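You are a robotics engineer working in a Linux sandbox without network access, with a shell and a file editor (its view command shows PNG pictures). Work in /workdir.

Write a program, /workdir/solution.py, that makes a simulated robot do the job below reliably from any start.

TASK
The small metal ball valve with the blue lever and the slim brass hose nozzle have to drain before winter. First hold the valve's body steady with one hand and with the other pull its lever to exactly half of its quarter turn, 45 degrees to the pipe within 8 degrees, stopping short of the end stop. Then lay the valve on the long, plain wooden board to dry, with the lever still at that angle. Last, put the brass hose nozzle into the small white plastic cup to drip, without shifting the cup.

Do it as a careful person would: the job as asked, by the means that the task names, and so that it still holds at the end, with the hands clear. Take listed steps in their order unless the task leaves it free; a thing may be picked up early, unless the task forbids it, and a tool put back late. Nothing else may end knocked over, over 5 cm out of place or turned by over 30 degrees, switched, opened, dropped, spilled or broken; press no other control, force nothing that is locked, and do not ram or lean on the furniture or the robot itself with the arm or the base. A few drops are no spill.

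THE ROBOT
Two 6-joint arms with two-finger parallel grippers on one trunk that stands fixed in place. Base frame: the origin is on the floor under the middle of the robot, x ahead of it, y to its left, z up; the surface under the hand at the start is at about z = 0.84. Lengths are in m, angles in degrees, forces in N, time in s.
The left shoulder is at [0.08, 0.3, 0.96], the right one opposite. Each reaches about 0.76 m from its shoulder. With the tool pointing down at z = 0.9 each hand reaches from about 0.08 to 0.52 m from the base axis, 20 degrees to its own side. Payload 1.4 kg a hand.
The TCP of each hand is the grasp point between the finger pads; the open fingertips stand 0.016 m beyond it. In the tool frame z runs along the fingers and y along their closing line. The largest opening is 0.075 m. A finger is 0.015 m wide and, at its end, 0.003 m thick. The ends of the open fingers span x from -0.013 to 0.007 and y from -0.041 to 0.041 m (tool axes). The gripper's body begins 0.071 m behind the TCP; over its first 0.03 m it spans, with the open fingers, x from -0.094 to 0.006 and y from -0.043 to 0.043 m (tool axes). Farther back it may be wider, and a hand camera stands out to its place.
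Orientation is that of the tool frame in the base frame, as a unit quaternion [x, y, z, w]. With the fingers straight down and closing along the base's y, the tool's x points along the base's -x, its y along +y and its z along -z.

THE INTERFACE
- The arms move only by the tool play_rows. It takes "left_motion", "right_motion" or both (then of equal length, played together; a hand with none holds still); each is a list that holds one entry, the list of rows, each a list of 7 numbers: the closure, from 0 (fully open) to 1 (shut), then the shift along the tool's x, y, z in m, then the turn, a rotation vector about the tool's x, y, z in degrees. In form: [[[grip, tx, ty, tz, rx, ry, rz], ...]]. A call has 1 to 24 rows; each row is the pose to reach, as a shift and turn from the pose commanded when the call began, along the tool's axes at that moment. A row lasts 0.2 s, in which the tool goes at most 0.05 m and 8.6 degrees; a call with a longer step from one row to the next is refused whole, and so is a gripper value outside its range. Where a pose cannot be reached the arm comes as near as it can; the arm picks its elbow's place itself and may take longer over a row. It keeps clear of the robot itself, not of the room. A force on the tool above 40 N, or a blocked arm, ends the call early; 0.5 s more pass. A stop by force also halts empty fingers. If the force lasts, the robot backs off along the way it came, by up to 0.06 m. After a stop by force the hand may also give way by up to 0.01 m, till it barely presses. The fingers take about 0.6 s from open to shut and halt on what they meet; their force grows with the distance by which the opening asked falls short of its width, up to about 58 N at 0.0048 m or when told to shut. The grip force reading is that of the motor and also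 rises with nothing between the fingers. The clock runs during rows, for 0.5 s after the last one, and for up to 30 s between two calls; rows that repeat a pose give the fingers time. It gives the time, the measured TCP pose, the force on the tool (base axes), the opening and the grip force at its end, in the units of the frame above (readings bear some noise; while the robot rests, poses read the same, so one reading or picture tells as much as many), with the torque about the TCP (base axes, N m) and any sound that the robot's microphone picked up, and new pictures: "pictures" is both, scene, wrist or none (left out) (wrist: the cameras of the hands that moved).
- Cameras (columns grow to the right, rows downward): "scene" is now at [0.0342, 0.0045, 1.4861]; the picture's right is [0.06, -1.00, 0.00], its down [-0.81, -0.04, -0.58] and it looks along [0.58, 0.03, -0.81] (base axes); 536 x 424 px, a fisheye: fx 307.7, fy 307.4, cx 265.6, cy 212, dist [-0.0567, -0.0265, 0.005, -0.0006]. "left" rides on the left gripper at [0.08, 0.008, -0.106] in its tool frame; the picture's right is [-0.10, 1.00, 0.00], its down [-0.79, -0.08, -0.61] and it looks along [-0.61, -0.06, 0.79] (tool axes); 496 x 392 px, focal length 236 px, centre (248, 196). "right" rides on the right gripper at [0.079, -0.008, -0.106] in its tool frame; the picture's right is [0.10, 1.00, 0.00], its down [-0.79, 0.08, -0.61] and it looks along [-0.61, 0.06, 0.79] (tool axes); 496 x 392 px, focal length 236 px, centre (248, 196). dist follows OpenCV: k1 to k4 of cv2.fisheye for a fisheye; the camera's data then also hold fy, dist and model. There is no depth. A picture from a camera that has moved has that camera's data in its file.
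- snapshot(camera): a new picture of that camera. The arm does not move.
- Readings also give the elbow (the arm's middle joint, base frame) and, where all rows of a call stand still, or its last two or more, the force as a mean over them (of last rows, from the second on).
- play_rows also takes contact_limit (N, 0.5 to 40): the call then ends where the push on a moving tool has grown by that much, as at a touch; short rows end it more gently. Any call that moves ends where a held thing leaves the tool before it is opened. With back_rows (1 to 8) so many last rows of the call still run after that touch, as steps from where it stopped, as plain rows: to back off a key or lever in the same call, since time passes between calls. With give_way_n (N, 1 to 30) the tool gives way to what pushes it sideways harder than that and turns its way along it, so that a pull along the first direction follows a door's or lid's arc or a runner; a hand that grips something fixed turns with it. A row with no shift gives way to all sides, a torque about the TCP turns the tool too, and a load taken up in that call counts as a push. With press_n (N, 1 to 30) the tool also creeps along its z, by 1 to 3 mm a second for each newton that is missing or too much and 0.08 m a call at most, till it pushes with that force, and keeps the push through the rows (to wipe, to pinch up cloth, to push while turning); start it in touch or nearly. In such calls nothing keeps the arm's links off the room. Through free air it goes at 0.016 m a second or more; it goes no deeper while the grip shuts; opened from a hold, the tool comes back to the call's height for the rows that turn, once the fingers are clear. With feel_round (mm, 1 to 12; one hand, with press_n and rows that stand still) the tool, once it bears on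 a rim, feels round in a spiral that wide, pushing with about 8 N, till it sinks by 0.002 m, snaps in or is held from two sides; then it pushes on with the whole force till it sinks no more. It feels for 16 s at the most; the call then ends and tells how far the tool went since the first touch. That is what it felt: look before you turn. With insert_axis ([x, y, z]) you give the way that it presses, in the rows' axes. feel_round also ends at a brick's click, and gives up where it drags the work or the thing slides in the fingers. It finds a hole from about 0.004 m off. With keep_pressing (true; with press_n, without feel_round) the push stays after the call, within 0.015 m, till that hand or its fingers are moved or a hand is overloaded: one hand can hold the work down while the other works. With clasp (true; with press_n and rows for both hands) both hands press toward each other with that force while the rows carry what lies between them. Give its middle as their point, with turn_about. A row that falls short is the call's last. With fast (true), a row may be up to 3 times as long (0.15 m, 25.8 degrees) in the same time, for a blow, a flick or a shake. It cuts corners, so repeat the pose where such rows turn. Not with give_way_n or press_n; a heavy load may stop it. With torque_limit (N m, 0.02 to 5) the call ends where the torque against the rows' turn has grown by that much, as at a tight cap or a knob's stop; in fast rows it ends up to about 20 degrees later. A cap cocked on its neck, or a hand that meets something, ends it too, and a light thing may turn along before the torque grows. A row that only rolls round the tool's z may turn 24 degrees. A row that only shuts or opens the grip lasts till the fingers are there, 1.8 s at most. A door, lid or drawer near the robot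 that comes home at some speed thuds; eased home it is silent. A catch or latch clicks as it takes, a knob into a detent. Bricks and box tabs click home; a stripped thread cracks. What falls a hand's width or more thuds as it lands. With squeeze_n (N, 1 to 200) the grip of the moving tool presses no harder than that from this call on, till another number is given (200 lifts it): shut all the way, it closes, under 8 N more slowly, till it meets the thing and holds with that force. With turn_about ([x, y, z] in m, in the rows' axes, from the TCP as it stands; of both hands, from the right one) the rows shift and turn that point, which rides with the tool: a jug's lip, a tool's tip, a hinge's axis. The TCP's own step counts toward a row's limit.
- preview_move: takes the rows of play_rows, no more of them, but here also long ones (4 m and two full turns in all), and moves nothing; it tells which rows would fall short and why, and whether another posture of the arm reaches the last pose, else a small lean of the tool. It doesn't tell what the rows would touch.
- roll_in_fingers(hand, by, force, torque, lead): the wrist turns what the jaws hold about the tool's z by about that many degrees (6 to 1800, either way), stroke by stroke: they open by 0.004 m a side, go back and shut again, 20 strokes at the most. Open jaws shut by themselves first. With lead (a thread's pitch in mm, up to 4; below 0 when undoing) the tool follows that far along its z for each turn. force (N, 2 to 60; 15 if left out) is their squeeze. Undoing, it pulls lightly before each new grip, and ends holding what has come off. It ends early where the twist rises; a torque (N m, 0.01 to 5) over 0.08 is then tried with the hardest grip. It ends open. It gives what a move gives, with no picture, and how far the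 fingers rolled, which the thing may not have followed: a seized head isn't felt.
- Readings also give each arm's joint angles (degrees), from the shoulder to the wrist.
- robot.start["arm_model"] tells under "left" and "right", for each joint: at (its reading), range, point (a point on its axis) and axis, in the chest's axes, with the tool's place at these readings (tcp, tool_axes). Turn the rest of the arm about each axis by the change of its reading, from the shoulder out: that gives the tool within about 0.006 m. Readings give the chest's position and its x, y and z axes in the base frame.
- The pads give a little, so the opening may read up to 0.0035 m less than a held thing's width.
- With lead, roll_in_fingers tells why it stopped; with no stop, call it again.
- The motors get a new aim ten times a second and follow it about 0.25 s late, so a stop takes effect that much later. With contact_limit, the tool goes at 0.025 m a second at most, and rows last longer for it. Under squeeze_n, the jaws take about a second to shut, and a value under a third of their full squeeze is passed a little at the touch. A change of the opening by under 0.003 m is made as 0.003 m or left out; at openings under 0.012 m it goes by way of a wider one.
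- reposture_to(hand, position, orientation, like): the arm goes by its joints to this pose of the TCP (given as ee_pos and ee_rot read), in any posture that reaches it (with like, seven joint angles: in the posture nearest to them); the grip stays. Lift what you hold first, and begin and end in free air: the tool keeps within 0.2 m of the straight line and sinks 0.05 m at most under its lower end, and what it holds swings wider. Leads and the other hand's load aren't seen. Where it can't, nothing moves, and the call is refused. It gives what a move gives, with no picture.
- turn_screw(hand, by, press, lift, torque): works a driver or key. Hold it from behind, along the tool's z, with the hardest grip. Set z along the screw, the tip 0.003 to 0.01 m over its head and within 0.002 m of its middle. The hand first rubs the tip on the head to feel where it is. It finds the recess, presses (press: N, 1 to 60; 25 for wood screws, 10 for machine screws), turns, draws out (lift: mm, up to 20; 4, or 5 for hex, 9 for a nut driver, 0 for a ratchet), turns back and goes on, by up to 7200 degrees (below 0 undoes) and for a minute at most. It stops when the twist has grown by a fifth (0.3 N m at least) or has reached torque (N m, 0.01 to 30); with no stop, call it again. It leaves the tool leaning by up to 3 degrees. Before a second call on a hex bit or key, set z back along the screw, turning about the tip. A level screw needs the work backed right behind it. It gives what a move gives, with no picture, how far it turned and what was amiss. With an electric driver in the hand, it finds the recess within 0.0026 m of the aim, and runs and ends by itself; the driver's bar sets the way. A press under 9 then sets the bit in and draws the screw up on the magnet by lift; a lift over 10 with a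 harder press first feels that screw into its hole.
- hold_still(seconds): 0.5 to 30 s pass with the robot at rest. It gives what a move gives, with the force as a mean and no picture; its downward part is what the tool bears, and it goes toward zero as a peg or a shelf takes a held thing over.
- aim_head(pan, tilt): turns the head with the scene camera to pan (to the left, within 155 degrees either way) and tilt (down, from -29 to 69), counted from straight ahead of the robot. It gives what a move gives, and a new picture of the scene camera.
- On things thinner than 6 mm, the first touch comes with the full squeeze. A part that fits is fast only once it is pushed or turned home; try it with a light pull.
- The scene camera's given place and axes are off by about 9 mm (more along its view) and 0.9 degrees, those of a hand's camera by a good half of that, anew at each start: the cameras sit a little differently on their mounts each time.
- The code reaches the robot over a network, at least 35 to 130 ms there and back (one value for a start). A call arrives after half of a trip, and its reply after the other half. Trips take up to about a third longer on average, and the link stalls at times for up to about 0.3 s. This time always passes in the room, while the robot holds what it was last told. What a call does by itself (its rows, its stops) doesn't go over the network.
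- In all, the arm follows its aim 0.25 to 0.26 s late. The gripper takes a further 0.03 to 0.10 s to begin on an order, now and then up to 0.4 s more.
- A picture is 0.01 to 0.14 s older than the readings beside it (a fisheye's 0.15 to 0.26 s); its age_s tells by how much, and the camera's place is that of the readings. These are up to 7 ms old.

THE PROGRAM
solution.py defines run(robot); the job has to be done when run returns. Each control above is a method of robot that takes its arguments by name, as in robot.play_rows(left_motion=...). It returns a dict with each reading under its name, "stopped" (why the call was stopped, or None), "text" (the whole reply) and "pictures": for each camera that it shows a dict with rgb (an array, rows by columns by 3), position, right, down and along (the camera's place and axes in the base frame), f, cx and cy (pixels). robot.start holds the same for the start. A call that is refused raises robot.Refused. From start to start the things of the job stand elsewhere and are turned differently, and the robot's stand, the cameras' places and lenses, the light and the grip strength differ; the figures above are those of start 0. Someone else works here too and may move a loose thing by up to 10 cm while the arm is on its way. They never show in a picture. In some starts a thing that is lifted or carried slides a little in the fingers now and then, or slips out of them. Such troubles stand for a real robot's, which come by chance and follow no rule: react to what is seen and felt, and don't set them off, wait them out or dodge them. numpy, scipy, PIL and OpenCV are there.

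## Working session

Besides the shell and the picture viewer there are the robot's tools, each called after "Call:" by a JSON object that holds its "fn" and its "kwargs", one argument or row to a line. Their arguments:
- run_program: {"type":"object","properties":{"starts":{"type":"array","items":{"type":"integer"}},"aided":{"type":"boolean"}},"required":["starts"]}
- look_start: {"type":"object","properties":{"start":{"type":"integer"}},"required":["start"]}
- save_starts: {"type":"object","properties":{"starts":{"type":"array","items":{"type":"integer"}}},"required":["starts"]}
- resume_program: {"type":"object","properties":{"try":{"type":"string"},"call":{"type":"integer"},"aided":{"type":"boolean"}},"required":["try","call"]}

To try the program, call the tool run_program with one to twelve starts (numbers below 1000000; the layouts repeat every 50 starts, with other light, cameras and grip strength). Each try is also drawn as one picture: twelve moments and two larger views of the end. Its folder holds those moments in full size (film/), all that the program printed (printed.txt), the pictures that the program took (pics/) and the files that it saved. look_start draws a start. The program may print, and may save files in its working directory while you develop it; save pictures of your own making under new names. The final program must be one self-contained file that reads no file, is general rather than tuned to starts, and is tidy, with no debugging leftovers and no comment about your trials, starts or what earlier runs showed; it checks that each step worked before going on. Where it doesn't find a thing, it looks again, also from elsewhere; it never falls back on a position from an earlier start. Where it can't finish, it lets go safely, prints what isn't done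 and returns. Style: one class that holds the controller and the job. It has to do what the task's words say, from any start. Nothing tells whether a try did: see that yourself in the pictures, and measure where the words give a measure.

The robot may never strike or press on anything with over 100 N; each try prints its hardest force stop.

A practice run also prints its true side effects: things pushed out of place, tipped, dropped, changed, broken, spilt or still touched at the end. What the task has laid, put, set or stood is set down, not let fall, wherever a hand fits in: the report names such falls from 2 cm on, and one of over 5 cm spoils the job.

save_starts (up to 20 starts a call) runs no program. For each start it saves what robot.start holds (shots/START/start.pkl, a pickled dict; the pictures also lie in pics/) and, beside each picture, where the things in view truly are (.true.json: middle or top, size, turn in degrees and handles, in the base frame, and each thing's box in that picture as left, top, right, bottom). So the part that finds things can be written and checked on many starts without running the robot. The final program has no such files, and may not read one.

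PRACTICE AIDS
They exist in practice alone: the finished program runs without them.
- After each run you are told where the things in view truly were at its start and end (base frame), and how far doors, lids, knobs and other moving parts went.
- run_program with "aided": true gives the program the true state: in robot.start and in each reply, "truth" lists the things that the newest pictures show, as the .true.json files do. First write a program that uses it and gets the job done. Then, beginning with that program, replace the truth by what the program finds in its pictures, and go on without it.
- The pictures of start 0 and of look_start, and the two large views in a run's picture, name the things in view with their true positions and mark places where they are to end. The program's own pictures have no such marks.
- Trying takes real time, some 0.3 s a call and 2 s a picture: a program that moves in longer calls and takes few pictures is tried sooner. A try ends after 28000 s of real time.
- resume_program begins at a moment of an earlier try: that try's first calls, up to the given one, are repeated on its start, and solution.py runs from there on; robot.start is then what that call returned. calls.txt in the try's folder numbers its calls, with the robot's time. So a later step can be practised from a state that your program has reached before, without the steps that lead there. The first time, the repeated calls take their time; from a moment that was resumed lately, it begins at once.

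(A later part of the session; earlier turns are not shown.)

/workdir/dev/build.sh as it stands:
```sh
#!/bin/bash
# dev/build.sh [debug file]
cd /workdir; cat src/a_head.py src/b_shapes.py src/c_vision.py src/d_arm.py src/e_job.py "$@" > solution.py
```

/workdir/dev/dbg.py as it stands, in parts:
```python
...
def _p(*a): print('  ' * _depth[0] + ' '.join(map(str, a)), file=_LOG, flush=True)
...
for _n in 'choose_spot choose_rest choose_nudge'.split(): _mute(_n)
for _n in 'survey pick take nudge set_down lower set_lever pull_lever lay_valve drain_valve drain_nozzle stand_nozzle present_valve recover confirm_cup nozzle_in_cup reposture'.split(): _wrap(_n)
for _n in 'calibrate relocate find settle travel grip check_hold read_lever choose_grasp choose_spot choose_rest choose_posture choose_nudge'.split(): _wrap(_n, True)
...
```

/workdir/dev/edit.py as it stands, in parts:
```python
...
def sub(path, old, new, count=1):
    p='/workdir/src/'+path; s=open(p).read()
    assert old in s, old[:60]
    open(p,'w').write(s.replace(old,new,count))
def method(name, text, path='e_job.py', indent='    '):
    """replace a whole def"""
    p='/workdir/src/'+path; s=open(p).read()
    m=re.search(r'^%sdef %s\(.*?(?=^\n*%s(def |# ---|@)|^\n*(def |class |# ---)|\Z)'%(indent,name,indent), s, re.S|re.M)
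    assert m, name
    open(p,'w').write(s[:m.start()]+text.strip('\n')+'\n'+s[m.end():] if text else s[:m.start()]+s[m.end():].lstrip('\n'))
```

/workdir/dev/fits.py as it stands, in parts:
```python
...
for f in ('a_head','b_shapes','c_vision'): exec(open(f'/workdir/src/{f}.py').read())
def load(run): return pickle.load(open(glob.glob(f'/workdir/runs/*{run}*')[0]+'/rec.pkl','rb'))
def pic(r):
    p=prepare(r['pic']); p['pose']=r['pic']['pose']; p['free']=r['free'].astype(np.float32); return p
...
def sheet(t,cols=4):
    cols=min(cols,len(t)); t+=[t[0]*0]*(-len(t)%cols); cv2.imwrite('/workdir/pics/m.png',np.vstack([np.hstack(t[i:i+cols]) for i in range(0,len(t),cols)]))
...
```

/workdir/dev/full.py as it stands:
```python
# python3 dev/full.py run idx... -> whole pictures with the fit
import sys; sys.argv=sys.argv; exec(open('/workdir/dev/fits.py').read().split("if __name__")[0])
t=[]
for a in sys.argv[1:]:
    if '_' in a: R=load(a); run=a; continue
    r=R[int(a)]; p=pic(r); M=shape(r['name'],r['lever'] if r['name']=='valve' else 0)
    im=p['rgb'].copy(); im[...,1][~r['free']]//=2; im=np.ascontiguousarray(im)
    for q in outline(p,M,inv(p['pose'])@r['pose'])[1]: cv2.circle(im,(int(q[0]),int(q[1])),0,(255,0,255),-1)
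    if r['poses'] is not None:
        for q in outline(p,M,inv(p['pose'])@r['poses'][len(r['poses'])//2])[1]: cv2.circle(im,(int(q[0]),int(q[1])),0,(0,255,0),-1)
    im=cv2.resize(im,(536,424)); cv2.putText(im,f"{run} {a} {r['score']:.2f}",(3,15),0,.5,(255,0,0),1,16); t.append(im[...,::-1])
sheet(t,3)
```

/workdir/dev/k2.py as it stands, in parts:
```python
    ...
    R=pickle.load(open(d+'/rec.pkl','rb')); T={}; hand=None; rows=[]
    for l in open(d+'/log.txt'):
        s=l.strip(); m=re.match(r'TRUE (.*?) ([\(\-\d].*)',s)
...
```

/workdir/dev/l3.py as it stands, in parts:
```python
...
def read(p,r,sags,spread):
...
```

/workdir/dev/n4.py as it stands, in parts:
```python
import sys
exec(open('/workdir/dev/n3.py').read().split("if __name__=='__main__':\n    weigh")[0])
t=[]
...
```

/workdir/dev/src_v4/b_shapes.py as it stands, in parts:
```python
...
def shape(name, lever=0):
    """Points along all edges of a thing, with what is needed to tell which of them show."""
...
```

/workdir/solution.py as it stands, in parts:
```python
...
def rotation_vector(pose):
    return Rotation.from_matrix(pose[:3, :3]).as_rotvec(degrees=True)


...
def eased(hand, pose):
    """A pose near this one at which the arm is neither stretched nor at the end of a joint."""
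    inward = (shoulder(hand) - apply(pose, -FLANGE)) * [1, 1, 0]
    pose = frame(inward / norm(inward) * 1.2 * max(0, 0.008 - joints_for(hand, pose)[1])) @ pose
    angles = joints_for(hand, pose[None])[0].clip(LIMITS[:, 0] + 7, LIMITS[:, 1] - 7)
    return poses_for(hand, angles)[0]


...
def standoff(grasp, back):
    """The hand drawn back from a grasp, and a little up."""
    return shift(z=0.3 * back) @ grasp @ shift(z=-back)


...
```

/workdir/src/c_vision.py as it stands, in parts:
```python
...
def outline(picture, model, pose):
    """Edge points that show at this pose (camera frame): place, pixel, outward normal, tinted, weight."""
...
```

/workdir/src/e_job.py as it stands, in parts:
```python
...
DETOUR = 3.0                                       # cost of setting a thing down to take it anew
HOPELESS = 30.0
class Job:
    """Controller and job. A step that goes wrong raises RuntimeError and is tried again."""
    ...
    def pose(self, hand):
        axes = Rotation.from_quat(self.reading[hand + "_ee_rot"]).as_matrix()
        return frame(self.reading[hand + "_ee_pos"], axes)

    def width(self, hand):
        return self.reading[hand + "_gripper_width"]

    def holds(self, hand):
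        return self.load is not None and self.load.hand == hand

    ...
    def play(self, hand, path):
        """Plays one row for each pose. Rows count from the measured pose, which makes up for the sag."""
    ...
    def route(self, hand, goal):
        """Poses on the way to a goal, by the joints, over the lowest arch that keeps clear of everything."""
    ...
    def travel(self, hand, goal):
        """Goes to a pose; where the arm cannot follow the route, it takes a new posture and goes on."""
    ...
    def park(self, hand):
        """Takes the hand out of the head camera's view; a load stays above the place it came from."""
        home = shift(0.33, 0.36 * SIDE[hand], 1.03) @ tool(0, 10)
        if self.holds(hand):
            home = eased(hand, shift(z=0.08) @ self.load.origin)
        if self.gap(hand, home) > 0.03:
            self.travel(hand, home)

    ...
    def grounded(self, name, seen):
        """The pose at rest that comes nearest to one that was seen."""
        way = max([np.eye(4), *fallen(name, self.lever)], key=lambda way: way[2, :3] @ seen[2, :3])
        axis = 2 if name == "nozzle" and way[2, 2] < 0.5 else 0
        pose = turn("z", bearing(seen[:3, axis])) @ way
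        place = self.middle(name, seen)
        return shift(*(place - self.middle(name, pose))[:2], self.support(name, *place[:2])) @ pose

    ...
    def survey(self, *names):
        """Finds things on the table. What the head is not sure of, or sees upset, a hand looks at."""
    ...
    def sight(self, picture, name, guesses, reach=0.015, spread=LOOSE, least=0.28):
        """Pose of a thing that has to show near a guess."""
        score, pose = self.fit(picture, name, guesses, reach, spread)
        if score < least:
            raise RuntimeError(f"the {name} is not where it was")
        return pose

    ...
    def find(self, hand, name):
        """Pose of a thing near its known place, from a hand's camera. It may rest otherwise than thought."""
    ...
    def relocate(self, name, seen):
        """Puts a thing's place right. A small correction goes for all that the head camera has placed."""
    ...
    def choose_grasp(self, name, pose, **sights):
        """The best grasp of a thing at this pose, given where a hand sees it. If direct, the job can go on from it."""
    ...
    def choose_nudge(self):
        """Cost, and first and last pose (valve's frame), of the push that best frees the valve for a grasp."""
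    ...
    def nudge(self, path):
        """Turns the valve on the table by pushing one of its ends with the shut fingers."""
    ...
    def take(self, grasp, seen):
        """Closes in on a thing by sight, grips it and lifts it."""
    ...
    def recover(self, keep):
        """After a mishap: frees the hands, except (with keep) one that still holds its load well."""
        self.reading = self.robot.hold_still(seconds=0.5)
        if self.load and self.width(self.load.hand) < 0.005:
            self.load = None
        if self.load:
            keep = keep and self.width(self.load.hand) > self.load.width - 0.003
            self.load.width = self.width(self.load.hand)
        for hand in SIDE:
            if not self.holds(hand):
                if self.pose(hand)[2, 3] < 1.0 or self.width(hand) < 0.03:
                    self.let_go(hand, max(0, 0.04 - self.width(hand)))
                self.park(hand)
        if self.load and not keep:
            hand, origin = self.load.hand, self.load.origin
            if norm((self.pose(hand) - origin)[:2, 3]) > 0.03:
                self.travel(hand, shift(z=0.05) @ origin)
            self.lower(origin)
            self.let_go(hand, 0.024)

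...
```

```bash
cd /workdir && cat > /tmp/ed2.py <<'EOF'
import sys; sys.path.insert(0,'/workdir/dev')
from edit import *
method('pick','''
    def approach(self, name):
        """Brings a hand near a thing, choosing anew by what it sees there. Returns the grasp and the sight."""
        seen = self.things[name]
        grasp = self.choose_grasp(name, seen)
        for _ in range(3):
            if grasp.cost > HOPELESS:
                break
            hand, goal, self.closure[grasp.hand] = grasp.hand, self.things[name] @ grasp.pose, 0.0
            self.failed_grasps.append((hand, goal))
            self.travel(hand, eased(hand, standoff(goal, 0.085)))
            seen = self.find(hand, name)
            self.failed_grasps.pop()
            self.relocate(name, seen)
            grasp = self.choose_grasp(name, self.things[name], **{hand: seen})
            if grasp.hand != hand:
                self.park(hand)
                seen = self.things[name]
            elif norm(rotation_vector(inv(goal) @ self.things[name] @ grasp.pose)) < 30:
                break
        return grasp, seen

    def pick(self, name):
        """Takes a thing up, or only turns it where that makes for a much better grasp."""
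        grasp, seen = self.approach(name)
        if name == "valve" and grasp.cost > DETOUR + 1.5 and self.things[name][2, 2] > 0.5:
            cost, path = self.choose_nudge()
            if cost < grasp.cost:
                return self.nudge(path)
        if grasp.cost > HOPELESS:
            raise RuntimeError(f"the {name} is out of reach")
        self.take(grasp, seen)
''')
sub('e_job.py','''        if self.load and self.width(self.load.hand) < 0.005:
            self.load = None
''','''        if self.load and self.width(self.load.hand) < 0.005:
            name, pose, self.load = self.load.name, self.pose(self.load.hand) @ self.load.hold, None
            self.things[name] = self.grounded(name, pose)
''')
EOF
python3 /tmp/ed2.py
sed -i "s/for _n in 'survey pick take/for _n in 'survey inspect pick take/" dev/dbg.py
cat > dev/drop.py <<'EOF'


# ======== practice: drop each load, early in the carry ========
_DROP = dict(valve=1, nozzle=1)
_rng = np.random.default_rng()
_travel = Job.travel
def _travel2(self, hand, goal):
    if self.holds(hand) and _DROP.get(self.load.name) and 'recover' not in _STACK:
        _DROP[self.load.name] -= 1
        path = self.route(hand, goal); k = min(len(path), max(1, _rng.integers(-3, 10)))
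        origin = self.pose(hand); steps = inv(origin) @ path[:k + 1]
        rows = [[1.0 if i < k - 1 else 0.45, *s[:3, 3].tolist(), *rotation_vector(s).tolist()] for i, s in enumerate(steps)]
        _p('~ DROP at row %d' % k)
        self.reading = self.robot.play_rows(**{hand + '_motion': [rows]})
        self.reading = self.robot.play_rows(**{hand + '_motion': [[[0.45, 0, 0, 0, 0, 0, 0]] * 3]})
        self.play(hand, np.array([self.pose(hand)] * 4))
    return _travel(self, hand, goal)
Job.travel = _travel2
EOF
cat > dev/only_nozzle.py <<'EOF'
_DROP.update(valve=0, nozzle=3)
Job.drain_valve = lambda self: self.survey("board", "valve", "nozzle", "cup")
EOF
cat > dev/only_valve.py <<'EOF'
_DROP.update(valve=3, nozzle=0)
Job.drain_nozzle = lambda self: None
EOF
dev/build.sh dev/dbg.py && python3 -c "import ast;ast.parse(open('solution.py').read())" && cat dev/p1.py | head -40
```

```text
import sys,time; sys.path.insert(0,'/workdir')
from truth import *
for f in ('a_head','b_shapes','c_vision','d_arm','e_job'): exec(open(f'/workdir/src/{f}.py').read())
N={'valve':'ball valve','nozzle':'hose nozzle','cup':'mixing cup','board':'oak shelf board'}
class R: pass
def job(s):
    r=R(); r.start=start(s); j=Job(r); th=truth(s)
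    j.things={k:shift(*th[n]['centre'][:2],.84)@turn('z',th[n]['yaw'] if k in('valve','board') else 0) for k,n in N.items()}
    j.overview=prepare(r.start['pictures']['scene']); j.reading=dict(r.start); return j
def desc(j,o):
    g=j.things[o.name]@o.pose; z=g[:3,2]
    return f"{o.cost:.1f} {o.hand[0]} {'D' if o.direct else '-'} h{bearing(z):.0f} t{np.degrees(np.arccos(-z[2])):.0f} o{o.opening*1000:.0f} cl{j.clearance(o.hand,g,o.opening,(o.name,))*1000:.0f}"
def hold(j,o):
    j.reading[o.hand+'_ee_pos']=(j.things[o.name]@o.pose)[:3,3]; j.reading[o.hand+"_gripper_width"]=.025; j.load=o; o.level=0; del j.things[o.name]
def plan(j,name):
    out=''
    for k in range(4):
        o=j.choose_grasp(name,j.things[name]); out+=desc(j,o); hold(j,o)
        if o.direct: break
        sp=j.choose_spot(); j.things[name]=j.grounded(name,sp); j.load=None; out+=f" >{sp[0,3]:.2f},{sp[1,3]:.2f}> "
    if name=='valve' and o.direct:
        H=j.choose_posture(); out+=f" H{H[:3,3].round(2).tolist()}{Rotation.from_matrix(H[:3,:3]).as_euler('ZYX',degrees=True).round().astype(int).tolist()}".replace(', ',',')
        j.things['valve']=j.choose_rest(); j.entry_costs.clear()
    elif o.direct: out+=f" e{j.choose_entry(o.hand,o.hold)[0]:.1f}"
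    j.load=None
    return out
if __name__=='__main__':
  for s in map(int,sys.argv[1:]):
    j=job(s); t0=time.time(); out=f'{s:2d} '+plan(j,'valve')+' | '; keep=dict(j.things); out+=plan(j,'nozzle')+f' {time.time()-t0:.0f}s'
    t0=time.time(); j.things=keep; j.things['nozzle']=keep['nozzle']@turn('z',s*77)@fallen('nozzle',0)[0]
    print(out,'\n     lying:',plan(j,'nozzle'),f'{time.time()-t0:.0f}s',flush=True)
```

```bash
cd /workdir && dev/build.sh dev/dbg.py dev/drop.py dev/only_nozzle.py
```

```text
(no output)
```

Call:
{"fn": "run_program", "kwargs": {
  "starts": [17,18,19,21,23,24],
  "aided": true
}}

```text
start 17: the program ran to its end; ended at 730 s after 301 calls; force stops 0; side effects: none; picture: runs/032_start17/film.png
truly, at the start (base frame, m): ball valve middle [0.58, -0.082, 0.862], turned -53.0 degrees; ball valve lever middle [0.589, -0.094, 0.888], turned to 0.0 degrees (shut 90.0, open 0.0); oak shelf board middle [0.385, 0.046, 0.85], turned 78.0 degrees; hose nozzle middle [0.667, 0.04, 0.882], turned -49.0 degrees; mixing cup middle [0.578, 0.188, 0.873], turned -154.0 degrees; chore list middle [0.485, -0.28, 0.84], its own corners [[0.534, -0.206, 0.84], [0.424, -0.215, 0.84], [0.436, -0.355, 0.84], [0.546, -0.345, 0.84]], 100% lying open; trailer hubcap middle [0.39, -0.55, 0.853], turned -90.0 degrees; wheel cloth middle [0.627, -0.447, 0.843], its own corners [[0.696, -0.522, 0.844], [0.699, -0.383, 0.843], [0.561, -0.375, 0.845], [0.558, -0.514, 0.843]], 100% lying open; tin of paste wax middle [0.68, -0.26, 0.853], turned 90.0 degrees; sanding block middle [0.69, -0.1, 0.855], turned 90.0 degrees; waxing brush middle [0.753, 0.107, 0.882], turned 90.0 degrees; spray bottle middle [0.7, -0.6, 0.975], turned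 -70.0 degrees; spray bottle trigger middle [0.687, -0.566, 1.065], turned to -0.0 degrees (shut 0.0, open 20.0)
truly, at the end (base frame, m): ball valve middle [0.58, -0.082, 0.862], turned -53.0 degrees; ball valve lever middle [0.589, -0.094, 0.888], turned to 0.0 degrees (shut 90.0, open 0.0); oak shelf board middle [0.385, 0.046, 0.85], turned 78.0 degrees; hose nozzle middle [0.53, 0.101, 0.85], turned -115.0 degrees; mixing cup middle [0.58, 0.193, 0.873], turned -151.0 degrees; chore list middle [0.485, -0.28, 0.84], its own corners [[0.534, -0.206, 0.84], [0.424, -0.215, 0.84], [0.436, -0.355, 0.84], [0.546, -0.345, 0.84]], 100% lying open; trailer hubcap middle [0.39, -0.55, 0.853], turned -90.0 degrees; wheel cloth middle [0.627, -0.447, 0.843], its own corners [[0.696, -0.522, 0.844], [0.699, -0.383, 0.843], [0.561, -0.375, 0.845], [0.558, -0.514, 0.843]], 100% lying open; tin of paste wax middle [0.68, -0.26, 0.853], turned 90.0 degrees; spray bottle trigger middle [0.687, -0.566, 1.065], turned to -0.0 degrees (shut 0.0, open 20.0); spray bottle middle [0.7, -0.6, 0.975], turned -70.0 degrees
truly, parts that move: ball valve lever turns from 90 (shut) to 0 (open) degrees: 0 at the start, 0 to 0 on the way, 0 at the end; spray bottle trigger turns from 0 (shut) to 20 (open) degrees: -0 at the start, -0 to -0 on the way, -0 at the end; second garage door section turns from -4 (shut) to 100 (open) degrees: 0 at the start, 0 to 0 on the way, 0 at the end
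Not done: putting the nozzle into the cup (the nozzle is not where it was).

start 18: the program ran to its end; ended at 631 s after 270 calls; force stops 0; side effects: none; picture: runs/032_start18/film.png
truly, at the start (base frame, m): ball valve middle [0.613, -0.14, 0.862], turned 94.0 degrees; ball valve lever middle [0.612, -0.125, 0.888], turned to 0.0 degrees (shut 90.0, open 0.0); oak shelf board middle [0.479, -0.077, 0.85], turned -102.0 degrees; hose nozzle middle [0.693, 0.114, 0.882], turned -71.0 degrees; mixing cup middle [0.573, 0.118, 0.873], turned 37.0 degrees; chore list middle [0.535, -0.33, 0.84], its own corners [[0.584, -0.256, 0.84], [0.474, -0.265, 0.84], [0.486, -0.405, 0.84], [0.596, -0.395, 0.84]], 100% lying open; trailer hubcap middle [0.44, -0.6, 0.853], turned -90.0 degrees; tin of paste wax middle [0.73, -0.31, 0.853], turned 90.0 degrees; wheel cloth middle [0.677, -0.497, 0.843], its own corners [[0.746, -0.572, 0.844], [0.749, -0.433, 0.843], [0.611, -0.425, 0.845], [0.608, -0.564, 0.843]], 100% lying open; sanding block middle [0.74, -0.15, 0.855], turned 90.0 degrees; waxing brush middle [0.755, 0.057, 0.882], turned 90.0 degrees
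truly, at the end (base frame, m): ball valve middle [0.613, -0.14, 0.862], turned 94.0 degrees; ball valve lever middle [0.612, -0.125, 0.888], turned to 0.0 degrees (shut 90.0, open 0.0); oak shelf board middle [0.479, -0.077, 0.85], turned -102.0 degrees; hose nozzle middle [0.612, 0.151, 0.85], turned -124.0 degrees; mixing cup middle [0.573, 0.118, 0.873], turned 37.0 degrees; chore list middle [0.535, -0.33, 0.84], its own corners [[0.584, -0.256, 0.84], [0.474, -0.265, 0.84], [0.486, -0.405, 0.84], [0.596, -0.395, 0.84]], 100% lying open; trailer hubcap middle [0.44, -0.6, 0.853], turned -90.0 degrees; wheel cloth middle [0.677, -0.497, 0.843], its own corners [[0.746, -0.572, 0.844], [0.749, -0.433, 0.843], [0.611, -0.425, 0.845], [0.608, -0.564, 0.843]], 100% lying open; tin of paste wax middle [0.73, -0.31, 0.853], turned 90.0 degrees
truly, parts that move: ball valve lever turns from 90 (shut) to 0 (open) degrees: 0 at the start, 0 to 0 on the way, 0 at the end; spray bottle trigger turns from 0 (shut) to 20 (open) degrees: -0 at the start, -0 to -0 on the way, -0 at the end
Not done: putting the nozzle into the cup (the nozzle is not in sight).

start 19: the program ran to its end; ended at 495 s after 231 calls; force stops 0; side effects: none; picture: runs/032_start19/film.png
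truly, at the start (base frame, m): ball valve middle [0.5, -0.101, 0.862], turned -78.0 degrees; ball valve lever middle [0.503, -0.116, 0.888], turned to 0.0 degrees (shut 90.0, open 0.0); oak shelf board middle [0.464, 0.041, 0.85], turned -178.0 degrees; hose nozzle middle [0.566, -0.06, 0.882], turned -10.0 degrees; mixing cup middle [0.56, 0.14, 0.873], turned 90.0 degrees; chore list middle [0.535, -0.33, 0.84], its own corners [[0.584, -0.256, 0.84], [0.474, -0.265, 0.84], [0.486, -0.405, 0.84], [0.596, -0.395, 0.84]], 100% lying open; trailer hubcap middle [0.44, -0.6, 0.853], turned -90.0 degrees; tin of paste wax middle [0.73, -0.31, 0.853], turned 90.0 degrees; wheel cloth middle [0.677, -0.497, 0.843], its own corners [[0.746, -0.572, 0.844], [0.749, -0.433, 0.843], [0.611, -0.425, 0.845], [0.608, -0.564, 0.843]], 100% lying open; sanding block middle [0.74, -0.15, 0.855], turned 90.0 degrees; waxing brush middle [0.72, 0.087, 0.882], turned 90.0 degrees
truly, at the end (base frame, m): ball valve middle [0.5, -0.101, 0.862], turned -78.0 degrees; ball valve lever middle [0.503, -0.116, 0.888], turned to 0.0 degrees (shut 90.0, open 0.0); oak shelf board middle [0.464, 0.042, 0.85], turned -178.0 degrees; hose nozzle middle [0.384, -0.054, 0.85], turned -115.0 degrees; mixing cup middle [0.56, 0.14, 0.873], turned 90.0 degrees; chore list middle [0.535, -0.33, 0.84], its own corners [[0.584, -0.256, 0.84], [0.474, -0.265, 0.84], [0.486, -0.405, 0.84], [0.596, -0.395, 0.84]], 100% lying open; trailer hubcap middle [0.44, -0.6, 0.853], turned -90.0 degrees; wheel cloth middle [0.677, -0.497, 0.843], its own corners [[0.746, -0.572, 0.844], [0.749, -0.433, 0.843], [0.611, -0.425, 0.845], [0.608, -0.564, 0.843]], 100% lying open; tin of paste wax middle [0.73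, -0.31, 0.853], turned 90.0 degrees
truly, parts that move: ball valve lever turns from 90 (shut) to 0 (open) degrees: 0 at the start, 0 to 0 on the way, 0 at the end
Not done: putting the nozzle into the cup (the nozzle is not where it was).

start 21: the program ran to its end; ended at 414 s after 248 calls; force stops 5, the hardest at 43 N; side effects: none; picture: runs/032_start21/film.png
truly, at the start (base frame, m): ball valve middle [0.567, 0.005, 0.862], turned -29.0 degrees; ball valve lever middle [0.58, -0.002, 0.888], turned to 0.0 degrees (shut 90.0, open 0.0); oak shelf board middle [0.417, 0.184, 0.85], turned 27.0 degrees; hose nozzle middle [0.636, 0.079, 0.882], turned -6.0 degrees; mixing cup middle [0.606, 0.226, 0.873], turned -143.0 degrees; chore list middle [0.535, -0.23, 0.84], its own corners [[0.584, -0.156, 0.84], [0.474, -0.165, 0.84], [0.486, -0.305, 0.84], [0.596, -0.295, 0.84]], 100% lying open; trailer hubcap middle [0.44, -0.5, 0.853], turned -90.0 degrees; wheel cloth middle [0.677, -0.397, 0.843], its own corners [[0.746, -0.472, 0.844], [0.749, -0.333, 0.843], [0.611, -0.325, 0.845], [0.608, -0.464, 0.843]], 100% lying open; tin of paste wax middle [0.73, -0.21, 0.853], turned 90.0 degrees; waxing brush middle [0.767, 0.157, 0.882], turned 90.0 degrees; sanding block middle [0.74, -0.05, 0.855], turned 90.0 degrees; spray bottle middle [0.75, -0.55, 0.975], turned -70.0 degrees; spray bottle trigger middle [0.737, -0.516, 1.065], turned to -0.0 degrees (shut 0.0, open 20.0)
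truly, at the end (base frame, m): ball valve middle [0.567, 0.005, 0.862], turned -29.0 degrees; ball valve lever middle [0.58, -0.002, 0.888], turned to 0.0 degrees (shut 90.0, open 0.0); oak shelf board middle [0.417, 0.184, 0.85], turned 27.0 degrees; hose nozzle middle [0.608, 0.152, 0.85], turned 20.0 degrees; mixing cup middle [0.6, 0.24, 0.873], turned -143.0 degrees; trailer hubcap middle [0.44, -0.5, 0.853], turned -90.0 degrees; chore list middle [0.535, -0.23, 0.84], its own corners [[0.584, -0.156, 0.84], [0.474, -0.165, 0.84], [0.486, -0.305, 0.84], [0.596, -0.295, 0.84]], 100% lying open; wheel cloth middle [0.677, -0.397, 0.843], its own corners [[0.746, -0.472, 0.844], [0.749, -0.333, 0.843], [0.611, -0.325, 0.845], [0.608, -0.464, 0.843]], 100% lying open; spray bottle trigger middle [0.737, -0.516, 1.065], turned to -0.0 degrees (shut 0.0, open 20.0)
truly, parts that move: ball valve lever turns from 90 (shut) to 0 (open) degrees: 0 at the start, 0 to 0 on the way, 0 at the end; spray bottle trigger turns from 0 (shut) to 20 (open) degrees: -0 at the start, -0 to -0 on the way, -0 at the end
Not done: putting the nozzle into the cup (a move was stopped: stopped in row 2 (left hand): the force on the tool passed its limit at 40 N (the readings are from after the stop); the commanded pose is now the measured one).

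start 23: the program ran to its end; ended at 565 s after 257 calls; force stops 0; side effects: none; picture: runs/032_start23/film.png
truly, at the start (base frame, m): ball valve middle [0.55, -0.15, 0.862], turned -159.0 degrees; ball valve lever middle [0.536, -0.155, 0.888], turned to 0.0 degrees (shut 90.0, open 0.0); oak shelf board middle [0.427, 0.02, 0.85], turned -99.0 degrees; hose nozzle middle [0.611, -0.015, 0.882], turned 10.0 degrees; mixing cup middle [0.609, 0.119, 0.873], turned 102.0 degrees; chore list middle [0.585, -0.33, 0.84], its own corners [[0.634, -0.256, 0.84], [0.524, -0.265, 0.84], [0.536, -0.405, 0.84], [0.646, -0.395, 0.84]], 100% lying open; trailer hubcap middle [0.49, -0.6, 0.853], turned -90.0 degrees; tin of paste wax middle [0.78, -0.31, 0.853], turned 90.0 degrees; wheel cloth middle [0.727, -0.497, 0.843], its own corners [[0.796, -0.572, 0.844], [0.799, -0.433, 0.843], [0.661, -0.425, 0.845], [0.658, -0.564, 0.843]], 100% lying open; sanding block middle [0.79, -0.15, 0.855], turned 90.0 degrees
truly, at the end (base frame, m): ball valve middle [0.55, -0.15, 0.862], turned -159.0 degrees; ball valve lever middle [0.536, -0.155, 0.888], turned to 0.0 degrees (shut 90.0, open 0.0); oak shelf board middle [0.422, 0.022, 0.85], turned -97.0 degrees; hose nozzle middle [0.531, 0.05, 0.85], turned 70.0 degrees; mixing cup middle [0.609, 0.119, 0.873], turned 102.0 degrees; chore list middle [0.585, -0.33, 0.84], its own corners [[0.634, -0.256, 0.84], [0.524, -0.265, 0.84], [0.536, -0.405, 0.84], [0.646, -0.395, 0.84]], 100% lying open; trailer hubcap middle [0.49, -0.6, 0.853], turned -90.0 degrees
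truly, parts that move: ball valve lever turns from 90 (shut) to 0 (open) degrees: 0 at the start, 0 to 0 on the way, 0 at the end
Not done: putting the nozzle into the cup (the nozzle is not where it was).

start 24: the program ran to its end; ended at 702 s after 296 calls; force stops 0; side effects: none; picture: runs/032_start24/film.png
truly, at the start (base frame, m): ball valve middle [0.545, 0.035, 0.862], turned -33.0 degrees; ball valve lever middle [0.558, 0.027, 0.888], turned to 0.0 degrees (shut 90.0, open 0.0); oak shelf board middle [0.421, 0.08, 0.85], turned -90.0 degrees; hose nozzle middle [0.666, -0.06, 0.882], turned 109.0 degrees; mixing cup middle [0.616, 0.183, 0.873], turned 45.0 degrees; chore list middle [0.585, -0.28, 0.84], its own corners [[0.634, -0.206, 0.84], [0.524, -0.215, 0.84], [0.536, -0.355, 0.84], [0.646, -0.345, 0.84]], 100% lying open; trailer hubcap middle [0.49, -0.55, 0.853], turned -90.0 degrees; wheel cloth middle [0.727, -0.447, 0.843], its own corners [[0.796, -0.522, 0.844], [0.799, -0.383, 0.843], [0.661, -0.375, 0.845], [0.658, -0.514, 0.843]], 100% lying open; waxing brush middle [0.731, 0.107, 0.882], turned 90.0 degrees; tin of paste wax middle [0.78, -0.26, 0.853], turned 90.0 degrees; sanding block middle [0.79, -0.1, 0.855], turned 90.0 degrees
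truly, at the end (base frame, m): ball valve middle [0.545, 0.035, 0.862], turned -33.0 degrees; ball valve lever middle [0.558, 0.027, 0.888], turned to 0.0 degrees (shut 90.0, open 0.0); oak shelf board middle [0.421, 0.08, 0.85], turned -90.0 degrees; hose nozzle middle [0.647, -0.128, 0.85], turned 51.0 degrees; mixing cup middle [0.616, 0.183, 0.873], turned 45.0 degrees; trailer hubcap middle [0.49, -0.55, 0.853], turned -90.0 degrees; chore list middle [0.585, -0.28, 0.84], its own corners [[0.634, -0.206, 0.84], [0.524, -0.215, 0.84], [0.536, -0.355, 0.84], [0.646, -0.345, 0.84]], 100% lying open; wheel cloth middle [0.727, -0.447, 0.843], its own corners [[0.796, -0.522, 0.844], [0.799, -0.383, 0.843], [0.661, -0.375, 0.845], [0.658, -0.514, 0.843]], 100% lying open
truly, parts that move: ball valve lever turns from 90 (shut) to 0 (open) degrees: 0 at the start, 0 to 0 on the way, 0 at the end; spray bottle trigger turns from 0 (shut) to 20 (open) degrees: -0 at the start, -0 to -0 on the way, -0 at the end
Not done: putting the nozzle into the cup (the nozzle is out of reach).
```

```bash
cd /workdir && cat > dev/ev.py <<'EOF'
# python3 dev/ev.py RUN [from [to]] -> the main events
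import sys,glob,re
for d in sorted(glob.glob('/workdir/runs/*'+sys.argv[1]+'*')):
    print('==',d.split('/')[-1]); L=open(d+'/log.txt').read().split('\n'); last=None; pend=None; n=0
    for i,l in enumerate(L):
        s=l.strip()
        if s.startswith('TRUE hose') or s.startswith('TRUE ball valve ('): pend=s[5:]
        if s.startswith('> survey') and pend: print('   true',pend); pend=None
        if s.startswith('~ DROP'): print(i+1,s)
        elif s.startswith('> take'): print(i+1,s[:100])
        elif s.startswith('= inspect'): print(i+1,s,L[i-2].strip()[:60])
        elif s.startswith('!') and 'slipped' not in s:
            s=re.sub(r'drain_\w+/|RuntimeError|[()\']','',s)[:100]
            if s!=last: print(i+1,s)
            n+=1; last=s
            if n>=int(sys.argv[2] if len(sys.argv)>2 else 3): break
EOF
python3 dev/ev.py 032_
```

```text
== 032_start17
   true hose nozzle ([0.667, 0.04, 0.882], -49.0, 0)
38 > take <nozzle left c0.06 o75 D [0 0 63|150 60 180]> [674 31 841|0 1 1] t=34 #22
55 ~ DROP at row 1
   true hose nozzle ([0.603, 0.09, 0.85], 140.0, 98)
84 = inspect True fit19 nozzle 0.61 [645 70 805|-31 80 -175] d [-20, -8, -16]
91 ! pick/find: the nozzle is not where it was
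122 = inspect True fit31 nozzle 0.59 [650 71 791|-30 81 -174] d [1, -24, -29]
160 = inspect True fit43 nozzle 0.59 [650 71 793|-31 80 -174] d [-4, -26, -28]
== 032_start18
   true hose nozzle ([0.693, 0.114, 0.882], -71.0, 0)
37 > take <nozzle left c0.41 o75 D [0 0 63|140 60 180]> [699 110 845|0 0 4] t=29 #20
54 ~ DROP at row 1
   true hose nozzle ([0.612, 0.151, 0.85], -124.0, 98)
84 = inspect True fit20 nozzle 0.50 [695 -266 833|105 82 177] d [-8, 33, 9]
94 ! pick: the nozzle is out of reach
129 = inspect False fit34 nozzle 0.16 [551 113 774|-179 83 -172] d [-44, 19, -52
130 ! survey: the nozzle is not in sight
162 = inspect False fit45 nozzle 0.17 [646 98 804|-30 81 -175] d [-18, 18, -37]
== 032_start19
   true hose nozzle ([0.566, -0.06, 0.882], -10.0, 0)
43 > take <nozzle left c0.00 o75 D [0 0 63|130 50 180]> [565 -54 836|0 2 0] t=37 #24
   true hose nozzle ([0.566, -0.066, 0.883], -11.0, 0)
96 > take <nozzle left c0.00 o75 D [0 0 63|130 50 -180]> [565 -60 837|0 2 0] t=77 #53
112 ~ DROP at row 8
   true hose nozzle ([0.384, -0.054, 0.85], -115.0, 98)
138 ! pick/find: the nozzle is not where it was
167 = inspect False fit37 nozzle 0.16 [511 164 876|75 82 179] d [-68, -19, 19]
168 ! survey: the nozzle is not in sight
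201 = inspect False fit49 nozzle 0.18 [507 147 858|75 82 179] d [-74, -25, 13]
== 032_start21
   true hose nozzle ([0.636, 0.079, 0.882], -6.0, 0)
36 > take <nozzle left c0.00 o75 D [0 0 63|150 50 -180]> [642 66 841|0 1 3] t=27 #18
53 ~ DROP at row 4
   true hose nozzle ([0.628, 0.083, 0.883], -5.0, 0)
77 > take <nozzle left c0.00 o75 D [0 0 63|130 50 180]> [626 78 851|0 0 -1] t=64 #51
94 ~ DROP at row 1
   true hose nozzle ([0.608, 0.152, 0.85], 20.0, 98)
116 = inspect True fit24 nozzle 0.47 [628 85 798|-75 82 177] d [-13, -19, -16]
126 > take <nozzle left c6.14 o75 - [-7 0 39|41 -51 127]> [644 64 809|-71 83 -175] t=107 #78
134 ! pick/take/settle: a move was stopped: stopped in row 2 left hand: the force on the tool passed its
158 = inspect True fit35 nozzle 0.67 [613 104 861|-75 84 177] d [-14, -12, -9]
167 > take <nozzle left c7.09 o75 - [-7 0 39|41 -51 127]> [645 86 819|-71 83 -174] t=174 #113
175 ! pick/take/settle: a move was stopped: stopped in row 3 left hand: the force on the tool passed its
199 = inspect True fit45 nozzle 0.68 [614 103 860|-75 84 177] d [-6, -10, -10]
206 ! pick/find: the nozzle is not where it was
== 032_start23
   true hose nozzle ([0.611, -0.015, 0.882], 10.0, 0)
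36 > take <nozzle left c0.00 o75 D [0 0 63|130 50 180]> [608 -22 847|0 0 -2] t=28 #18
53 ~ DROP at row 1
   true hose nozzle ([0.606, -0.014, 0.883], 9.0, 0)
76 > take <nozzle left c0.00 o75 D [0 0 63|130 50 180]> [604 -21 847|0 1 -2] t=64 #47
93 ~ DROP at row 6
   true hose nozzle ([0.531, 0.05, 0.85], 70.0, 98)
126 = inspect True fit29 nozzle 0.44 [572 58 796|-30 82 179] d [-16, 19, -20]
133 ! pick/find: the nozzle is not where it was
159 = inspect True fit40 nozzle 0.45 [571 59 794|-30 82 179] d [-24, 23, -21]
195 = inspect True fit52 nozzle 0.44 [570 58 795|-30 83 180] d [-25, 22, -20]
== 032_start24
   true hose nozzle ([0.666, -0.06, 0.882], 109.0, 0)
49 > take <nozzle right c3.02 o75 - [0 0 63|-170 55 180]> [674 -66 840|0 0 0] t=51 #25
66 ~ DROP at row 7
   true hose nozzle ([0.647, -0.128, 0.85], 51.0, 98)
103 = inspect False fit25 nozzle 0.15 [670 222 765|-179 84 -176] d [5, 56, -60]
113 ! pick: the nozzle is out of reach
136 = inspect True fit35 nozzle 0.45 [611 -109 846|150 83 -176] d [-46, -18, -3
169 = inspect True fit45 nozzle 0.42 [611 -109 845|150 83 -175] d [-45, -18, -3
```

```bash
cd /workdir && sed -n 56,92p runs/032_start17/log.txt | cut -c1-150; python3 dev/full.py 032_start17 19 20 032_start18 20 032_start21 24 032_start23 29 032_start24 35
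```

```text
       TRUE hose nozzle ([0.603, 0.09, 0.85], 140.0, 98)
    ! drain_nozzle/stand_nozzle: RuntimeError('the nozzle slipped')
> recover t=52 #39
  grip l 0.04
  travel l [330 360 1030|180 10 180] miss [0, 3, 3] clear 176 #43
> drain_nozzle t=61 #43
  > nozzle_in_cup t=61 #43
    > survey cup t=61 #43
      fit12 cup 0.58 [591 183 840|0 0 0] d [2, 24, 0]
    board[398 44 840|77 0 0] valve[591 -84 840|-51 0 0] cup[592 184 840|0 0 0] nozzle[669 36 840|0 0 0]
  = nozzle_in_cup False
  > survey nozzle cup t=62 #45
    fit13 nozzle 0.20 [650 -282 840|0 0 0] d [-20, 38, 0]
    fit14 nozzle 0.43 [593 103 856|135 82 172] d [36, -2, 0]
    fit15 cup 0.59 [591 183 840|0 0 0] d [1, 24, 0]
    > inspect nozzle [669 36 840|0 0 0] t=64 #47
      travel l [583 83 960|56 -24 158] miss [-4, 1, 1] clear 45 #49
      fit16 nozzle 0.30 [625 38 790|-45 81 -177] d [-39, 3, -24]
      travel l [330 360 1030|180 10 180] miss [5, 2, -1] clear 171 #52
      travel l [609 43 984|51 -33 152] miss [-1, 2, -7] clear 79 #54
      fit17 nozzle 0.34 [590 78 784|150 82 -180] d [-57, 30, -30]
      travel l [330 360 1030|180 10 180] miss [2, -1, 5] clear 177 #57
      travel l [607 193 965|76 -24 158] miss [-2, 2, -8] clear 20 #59
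      fit18 nozzle 0.17 [674 182 914|90 82 176] d [34, -67, 29]
      travel l [330 360 1030|180 10 180] miss [3, 2, 3] clear 175 #62
      travel r [592 28 951|-40 -13 -148] miss [-2, 0, 8] clear 53 #64
      fit19 nozzle 0.61 [645 70 805|-31 80 -175] d [-20, -8, -16]
      travel r [330 -360 1030|180 10 180] miss [6, 2, -1] clear 171 #67
    = inspect True
  board[398 44 840|77 0 0] valve[591 -84 840|-51 0 0] cup[591 184 840|0 0 0] nozzle[645 70 856|-36 82 -180]
  > pick nozzle t=132 #67
    choose_grasp <nozzle left c5.97 o75 - [-7 0 39|-17 -61 -159]>
    travel l [579 128 953|134 35 180] miss [-3, 3, 6] clear 35 #68
    fit20 nozzle 0.27 [650 37 828|-36 82 180] d [4, -33, -28]
    fit21 nozzle 0.27 [648 39 829|-29 83 -174] d [-12, -13, -11]
    ! drain_nozzle/pick/find: RuntimeError('the nozzle is not where it was')
> recover t=136 #69
```

View /workdir/pics/m.png

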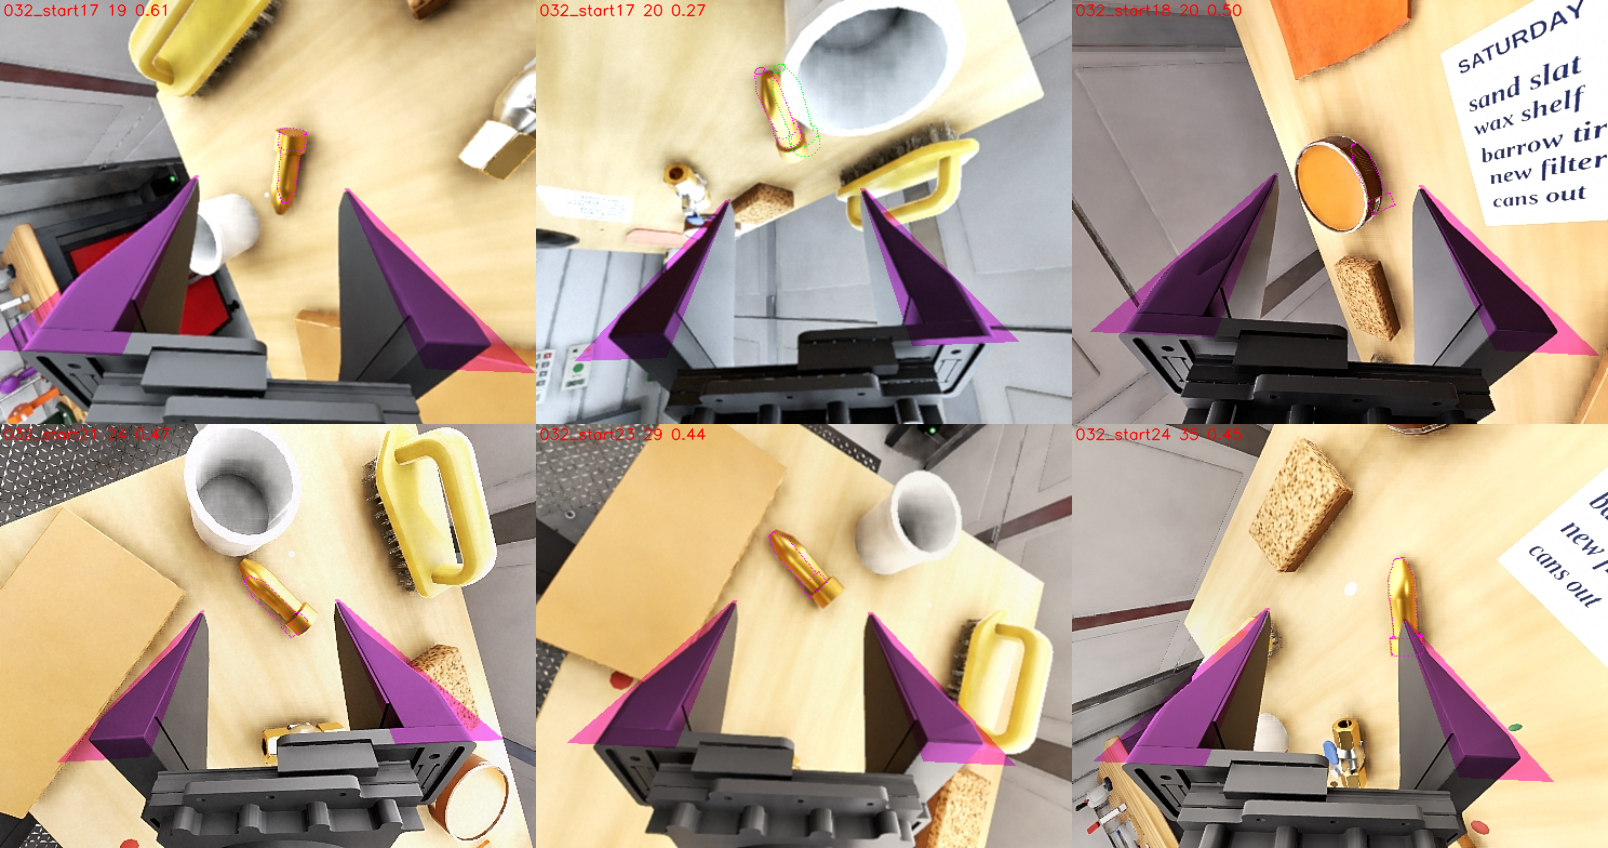

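```bash
cd /workdir && cat dev/n1.py | head -30; cat > dev/n5.py <<'EOF'
exec(open('/workdir/dev/fits.py').read().split("if __name__")[0])
D=[]
for d in sorted(glob.glob('/workdir/runs/0[23]*')):
    try: R=pickle.load(open(d+'/rec.pkl','rb'))
    except Exception: continue
    seen=set()
    for i,r in enumerate(R):
        if r['name']!='nozzle' or 'dist' in r['pic']: continue
        key=r['pic']['rgb'].tobytes()[:3000]
        if key in seen: continue
        seen.add(key); D.append(dict(r,run=d.split('/')[-1],i=i))
pickle.dump(D,open('/workdir/dev/noz2.pkl','wb')); print(len(D))
import collections
print(collections.Counter(r['run'] for r in D))
EOF
python3 dev/n5.py
```

```text
import sys,time,os
exec(open('/workdir/dev/fits.py').read().split("if __name__")[0])
D=[]
for d in sorted(glob.glob('/workdir/runs/0[12]*')):
    if not os.path.exists(d+'/rec.pkl'): continue
    try: R=pickle.load(open(d+'/rec.pkl','rb'))
    except Exception as e: print(d,e); continue
    seen=set()
    for i,r in enumerate(R):
        if r['name']!='nozzle' or 'dist' in r['pic'] or 'survey' in r.setdefault('where',[]) or r['score']<0.4 or 'pose' not in r['pic']: continue
        k=int(r['pic']['rgb'].sum())
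        if k in seen: continue
        seen.add(k); r['id']=d.split('/')[-1].replace('_start','_')+' %d'%i; D.append(r)
print(len(D)); pickle.dump(D,open('/workdir/dev/noz.pkl','wb'))
import collections; print(collections.Counter(r['id'].split()[0] for r in D))
391
Counter({'032_start17': 49, '032_start24': 47, '032_start18': 43, '032_start23': 40, '032_start21': 38, '032_start19': 33, '027_start4': 17, '020_start0': 14, '029_start16': 14, '029_start12': 12, '020_start4': 11, '027_start8': 10, '020_start1': 8, '020_start7': 8, '020_start9': 7, '020_start5': 6, '027_start10': 6, '027_start7': 6, '028_start4': 6, '028_start7': 6, '028_start8': 6, '026_start22': 3, '028_start10': 1})
```

```bash
cd /workdir && cat > dev/n6.py <<'EOF'
exec(open('/workdir/dev/fits.py').read().split("if __name__")[0])
D=pickle.load(open('/workdir/dev/noz2.pkl','rb'))
import collections
by=collections.defaultdict(list)
for r in D:
    if r['score']>0.42: by[r['run'].split('_')[1]+r['where'][-1][:2]].append(r)
rng=np.random.default_rng(int(sys.argv[1])); keys=list(by); rng.shuffle(keys); t=[]
for k in keys[:15]:
    r=by[k][rng.integers(len(by[k]))]; p=pic(r); M=shape('nozzle'); T=inv(p['pose'])@r['pose']
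    u=outline(p,M,T)[1]; c=(u.min(0)+u.max(0))/2; s=min(4,200/max(60,1.7*np.ptp(u,axis=0).max()))
    A=np.array([[s,0,130-s*c[0]],[0,s,130-s*c[1]]])
    a=cv2.warpAffine(p['rgb'],A,(260,260),flags=cv2.INTER_CUBIC); b=cv2.warpAffine((p['colour']['nozzle']*255).astype(np.uint8),A,(260,260))
    cv2.putText(a,r['run'][3:]+' %d'%r['i'],(3,12),0,.4,(255,0,0),1,16)
    t.append(np.hstack([a[...,::-1],np.dstack([b]*3)]))
sheet(t,3)
EOF
python3 dev/n6.py 0
```

```text
(no output)
```

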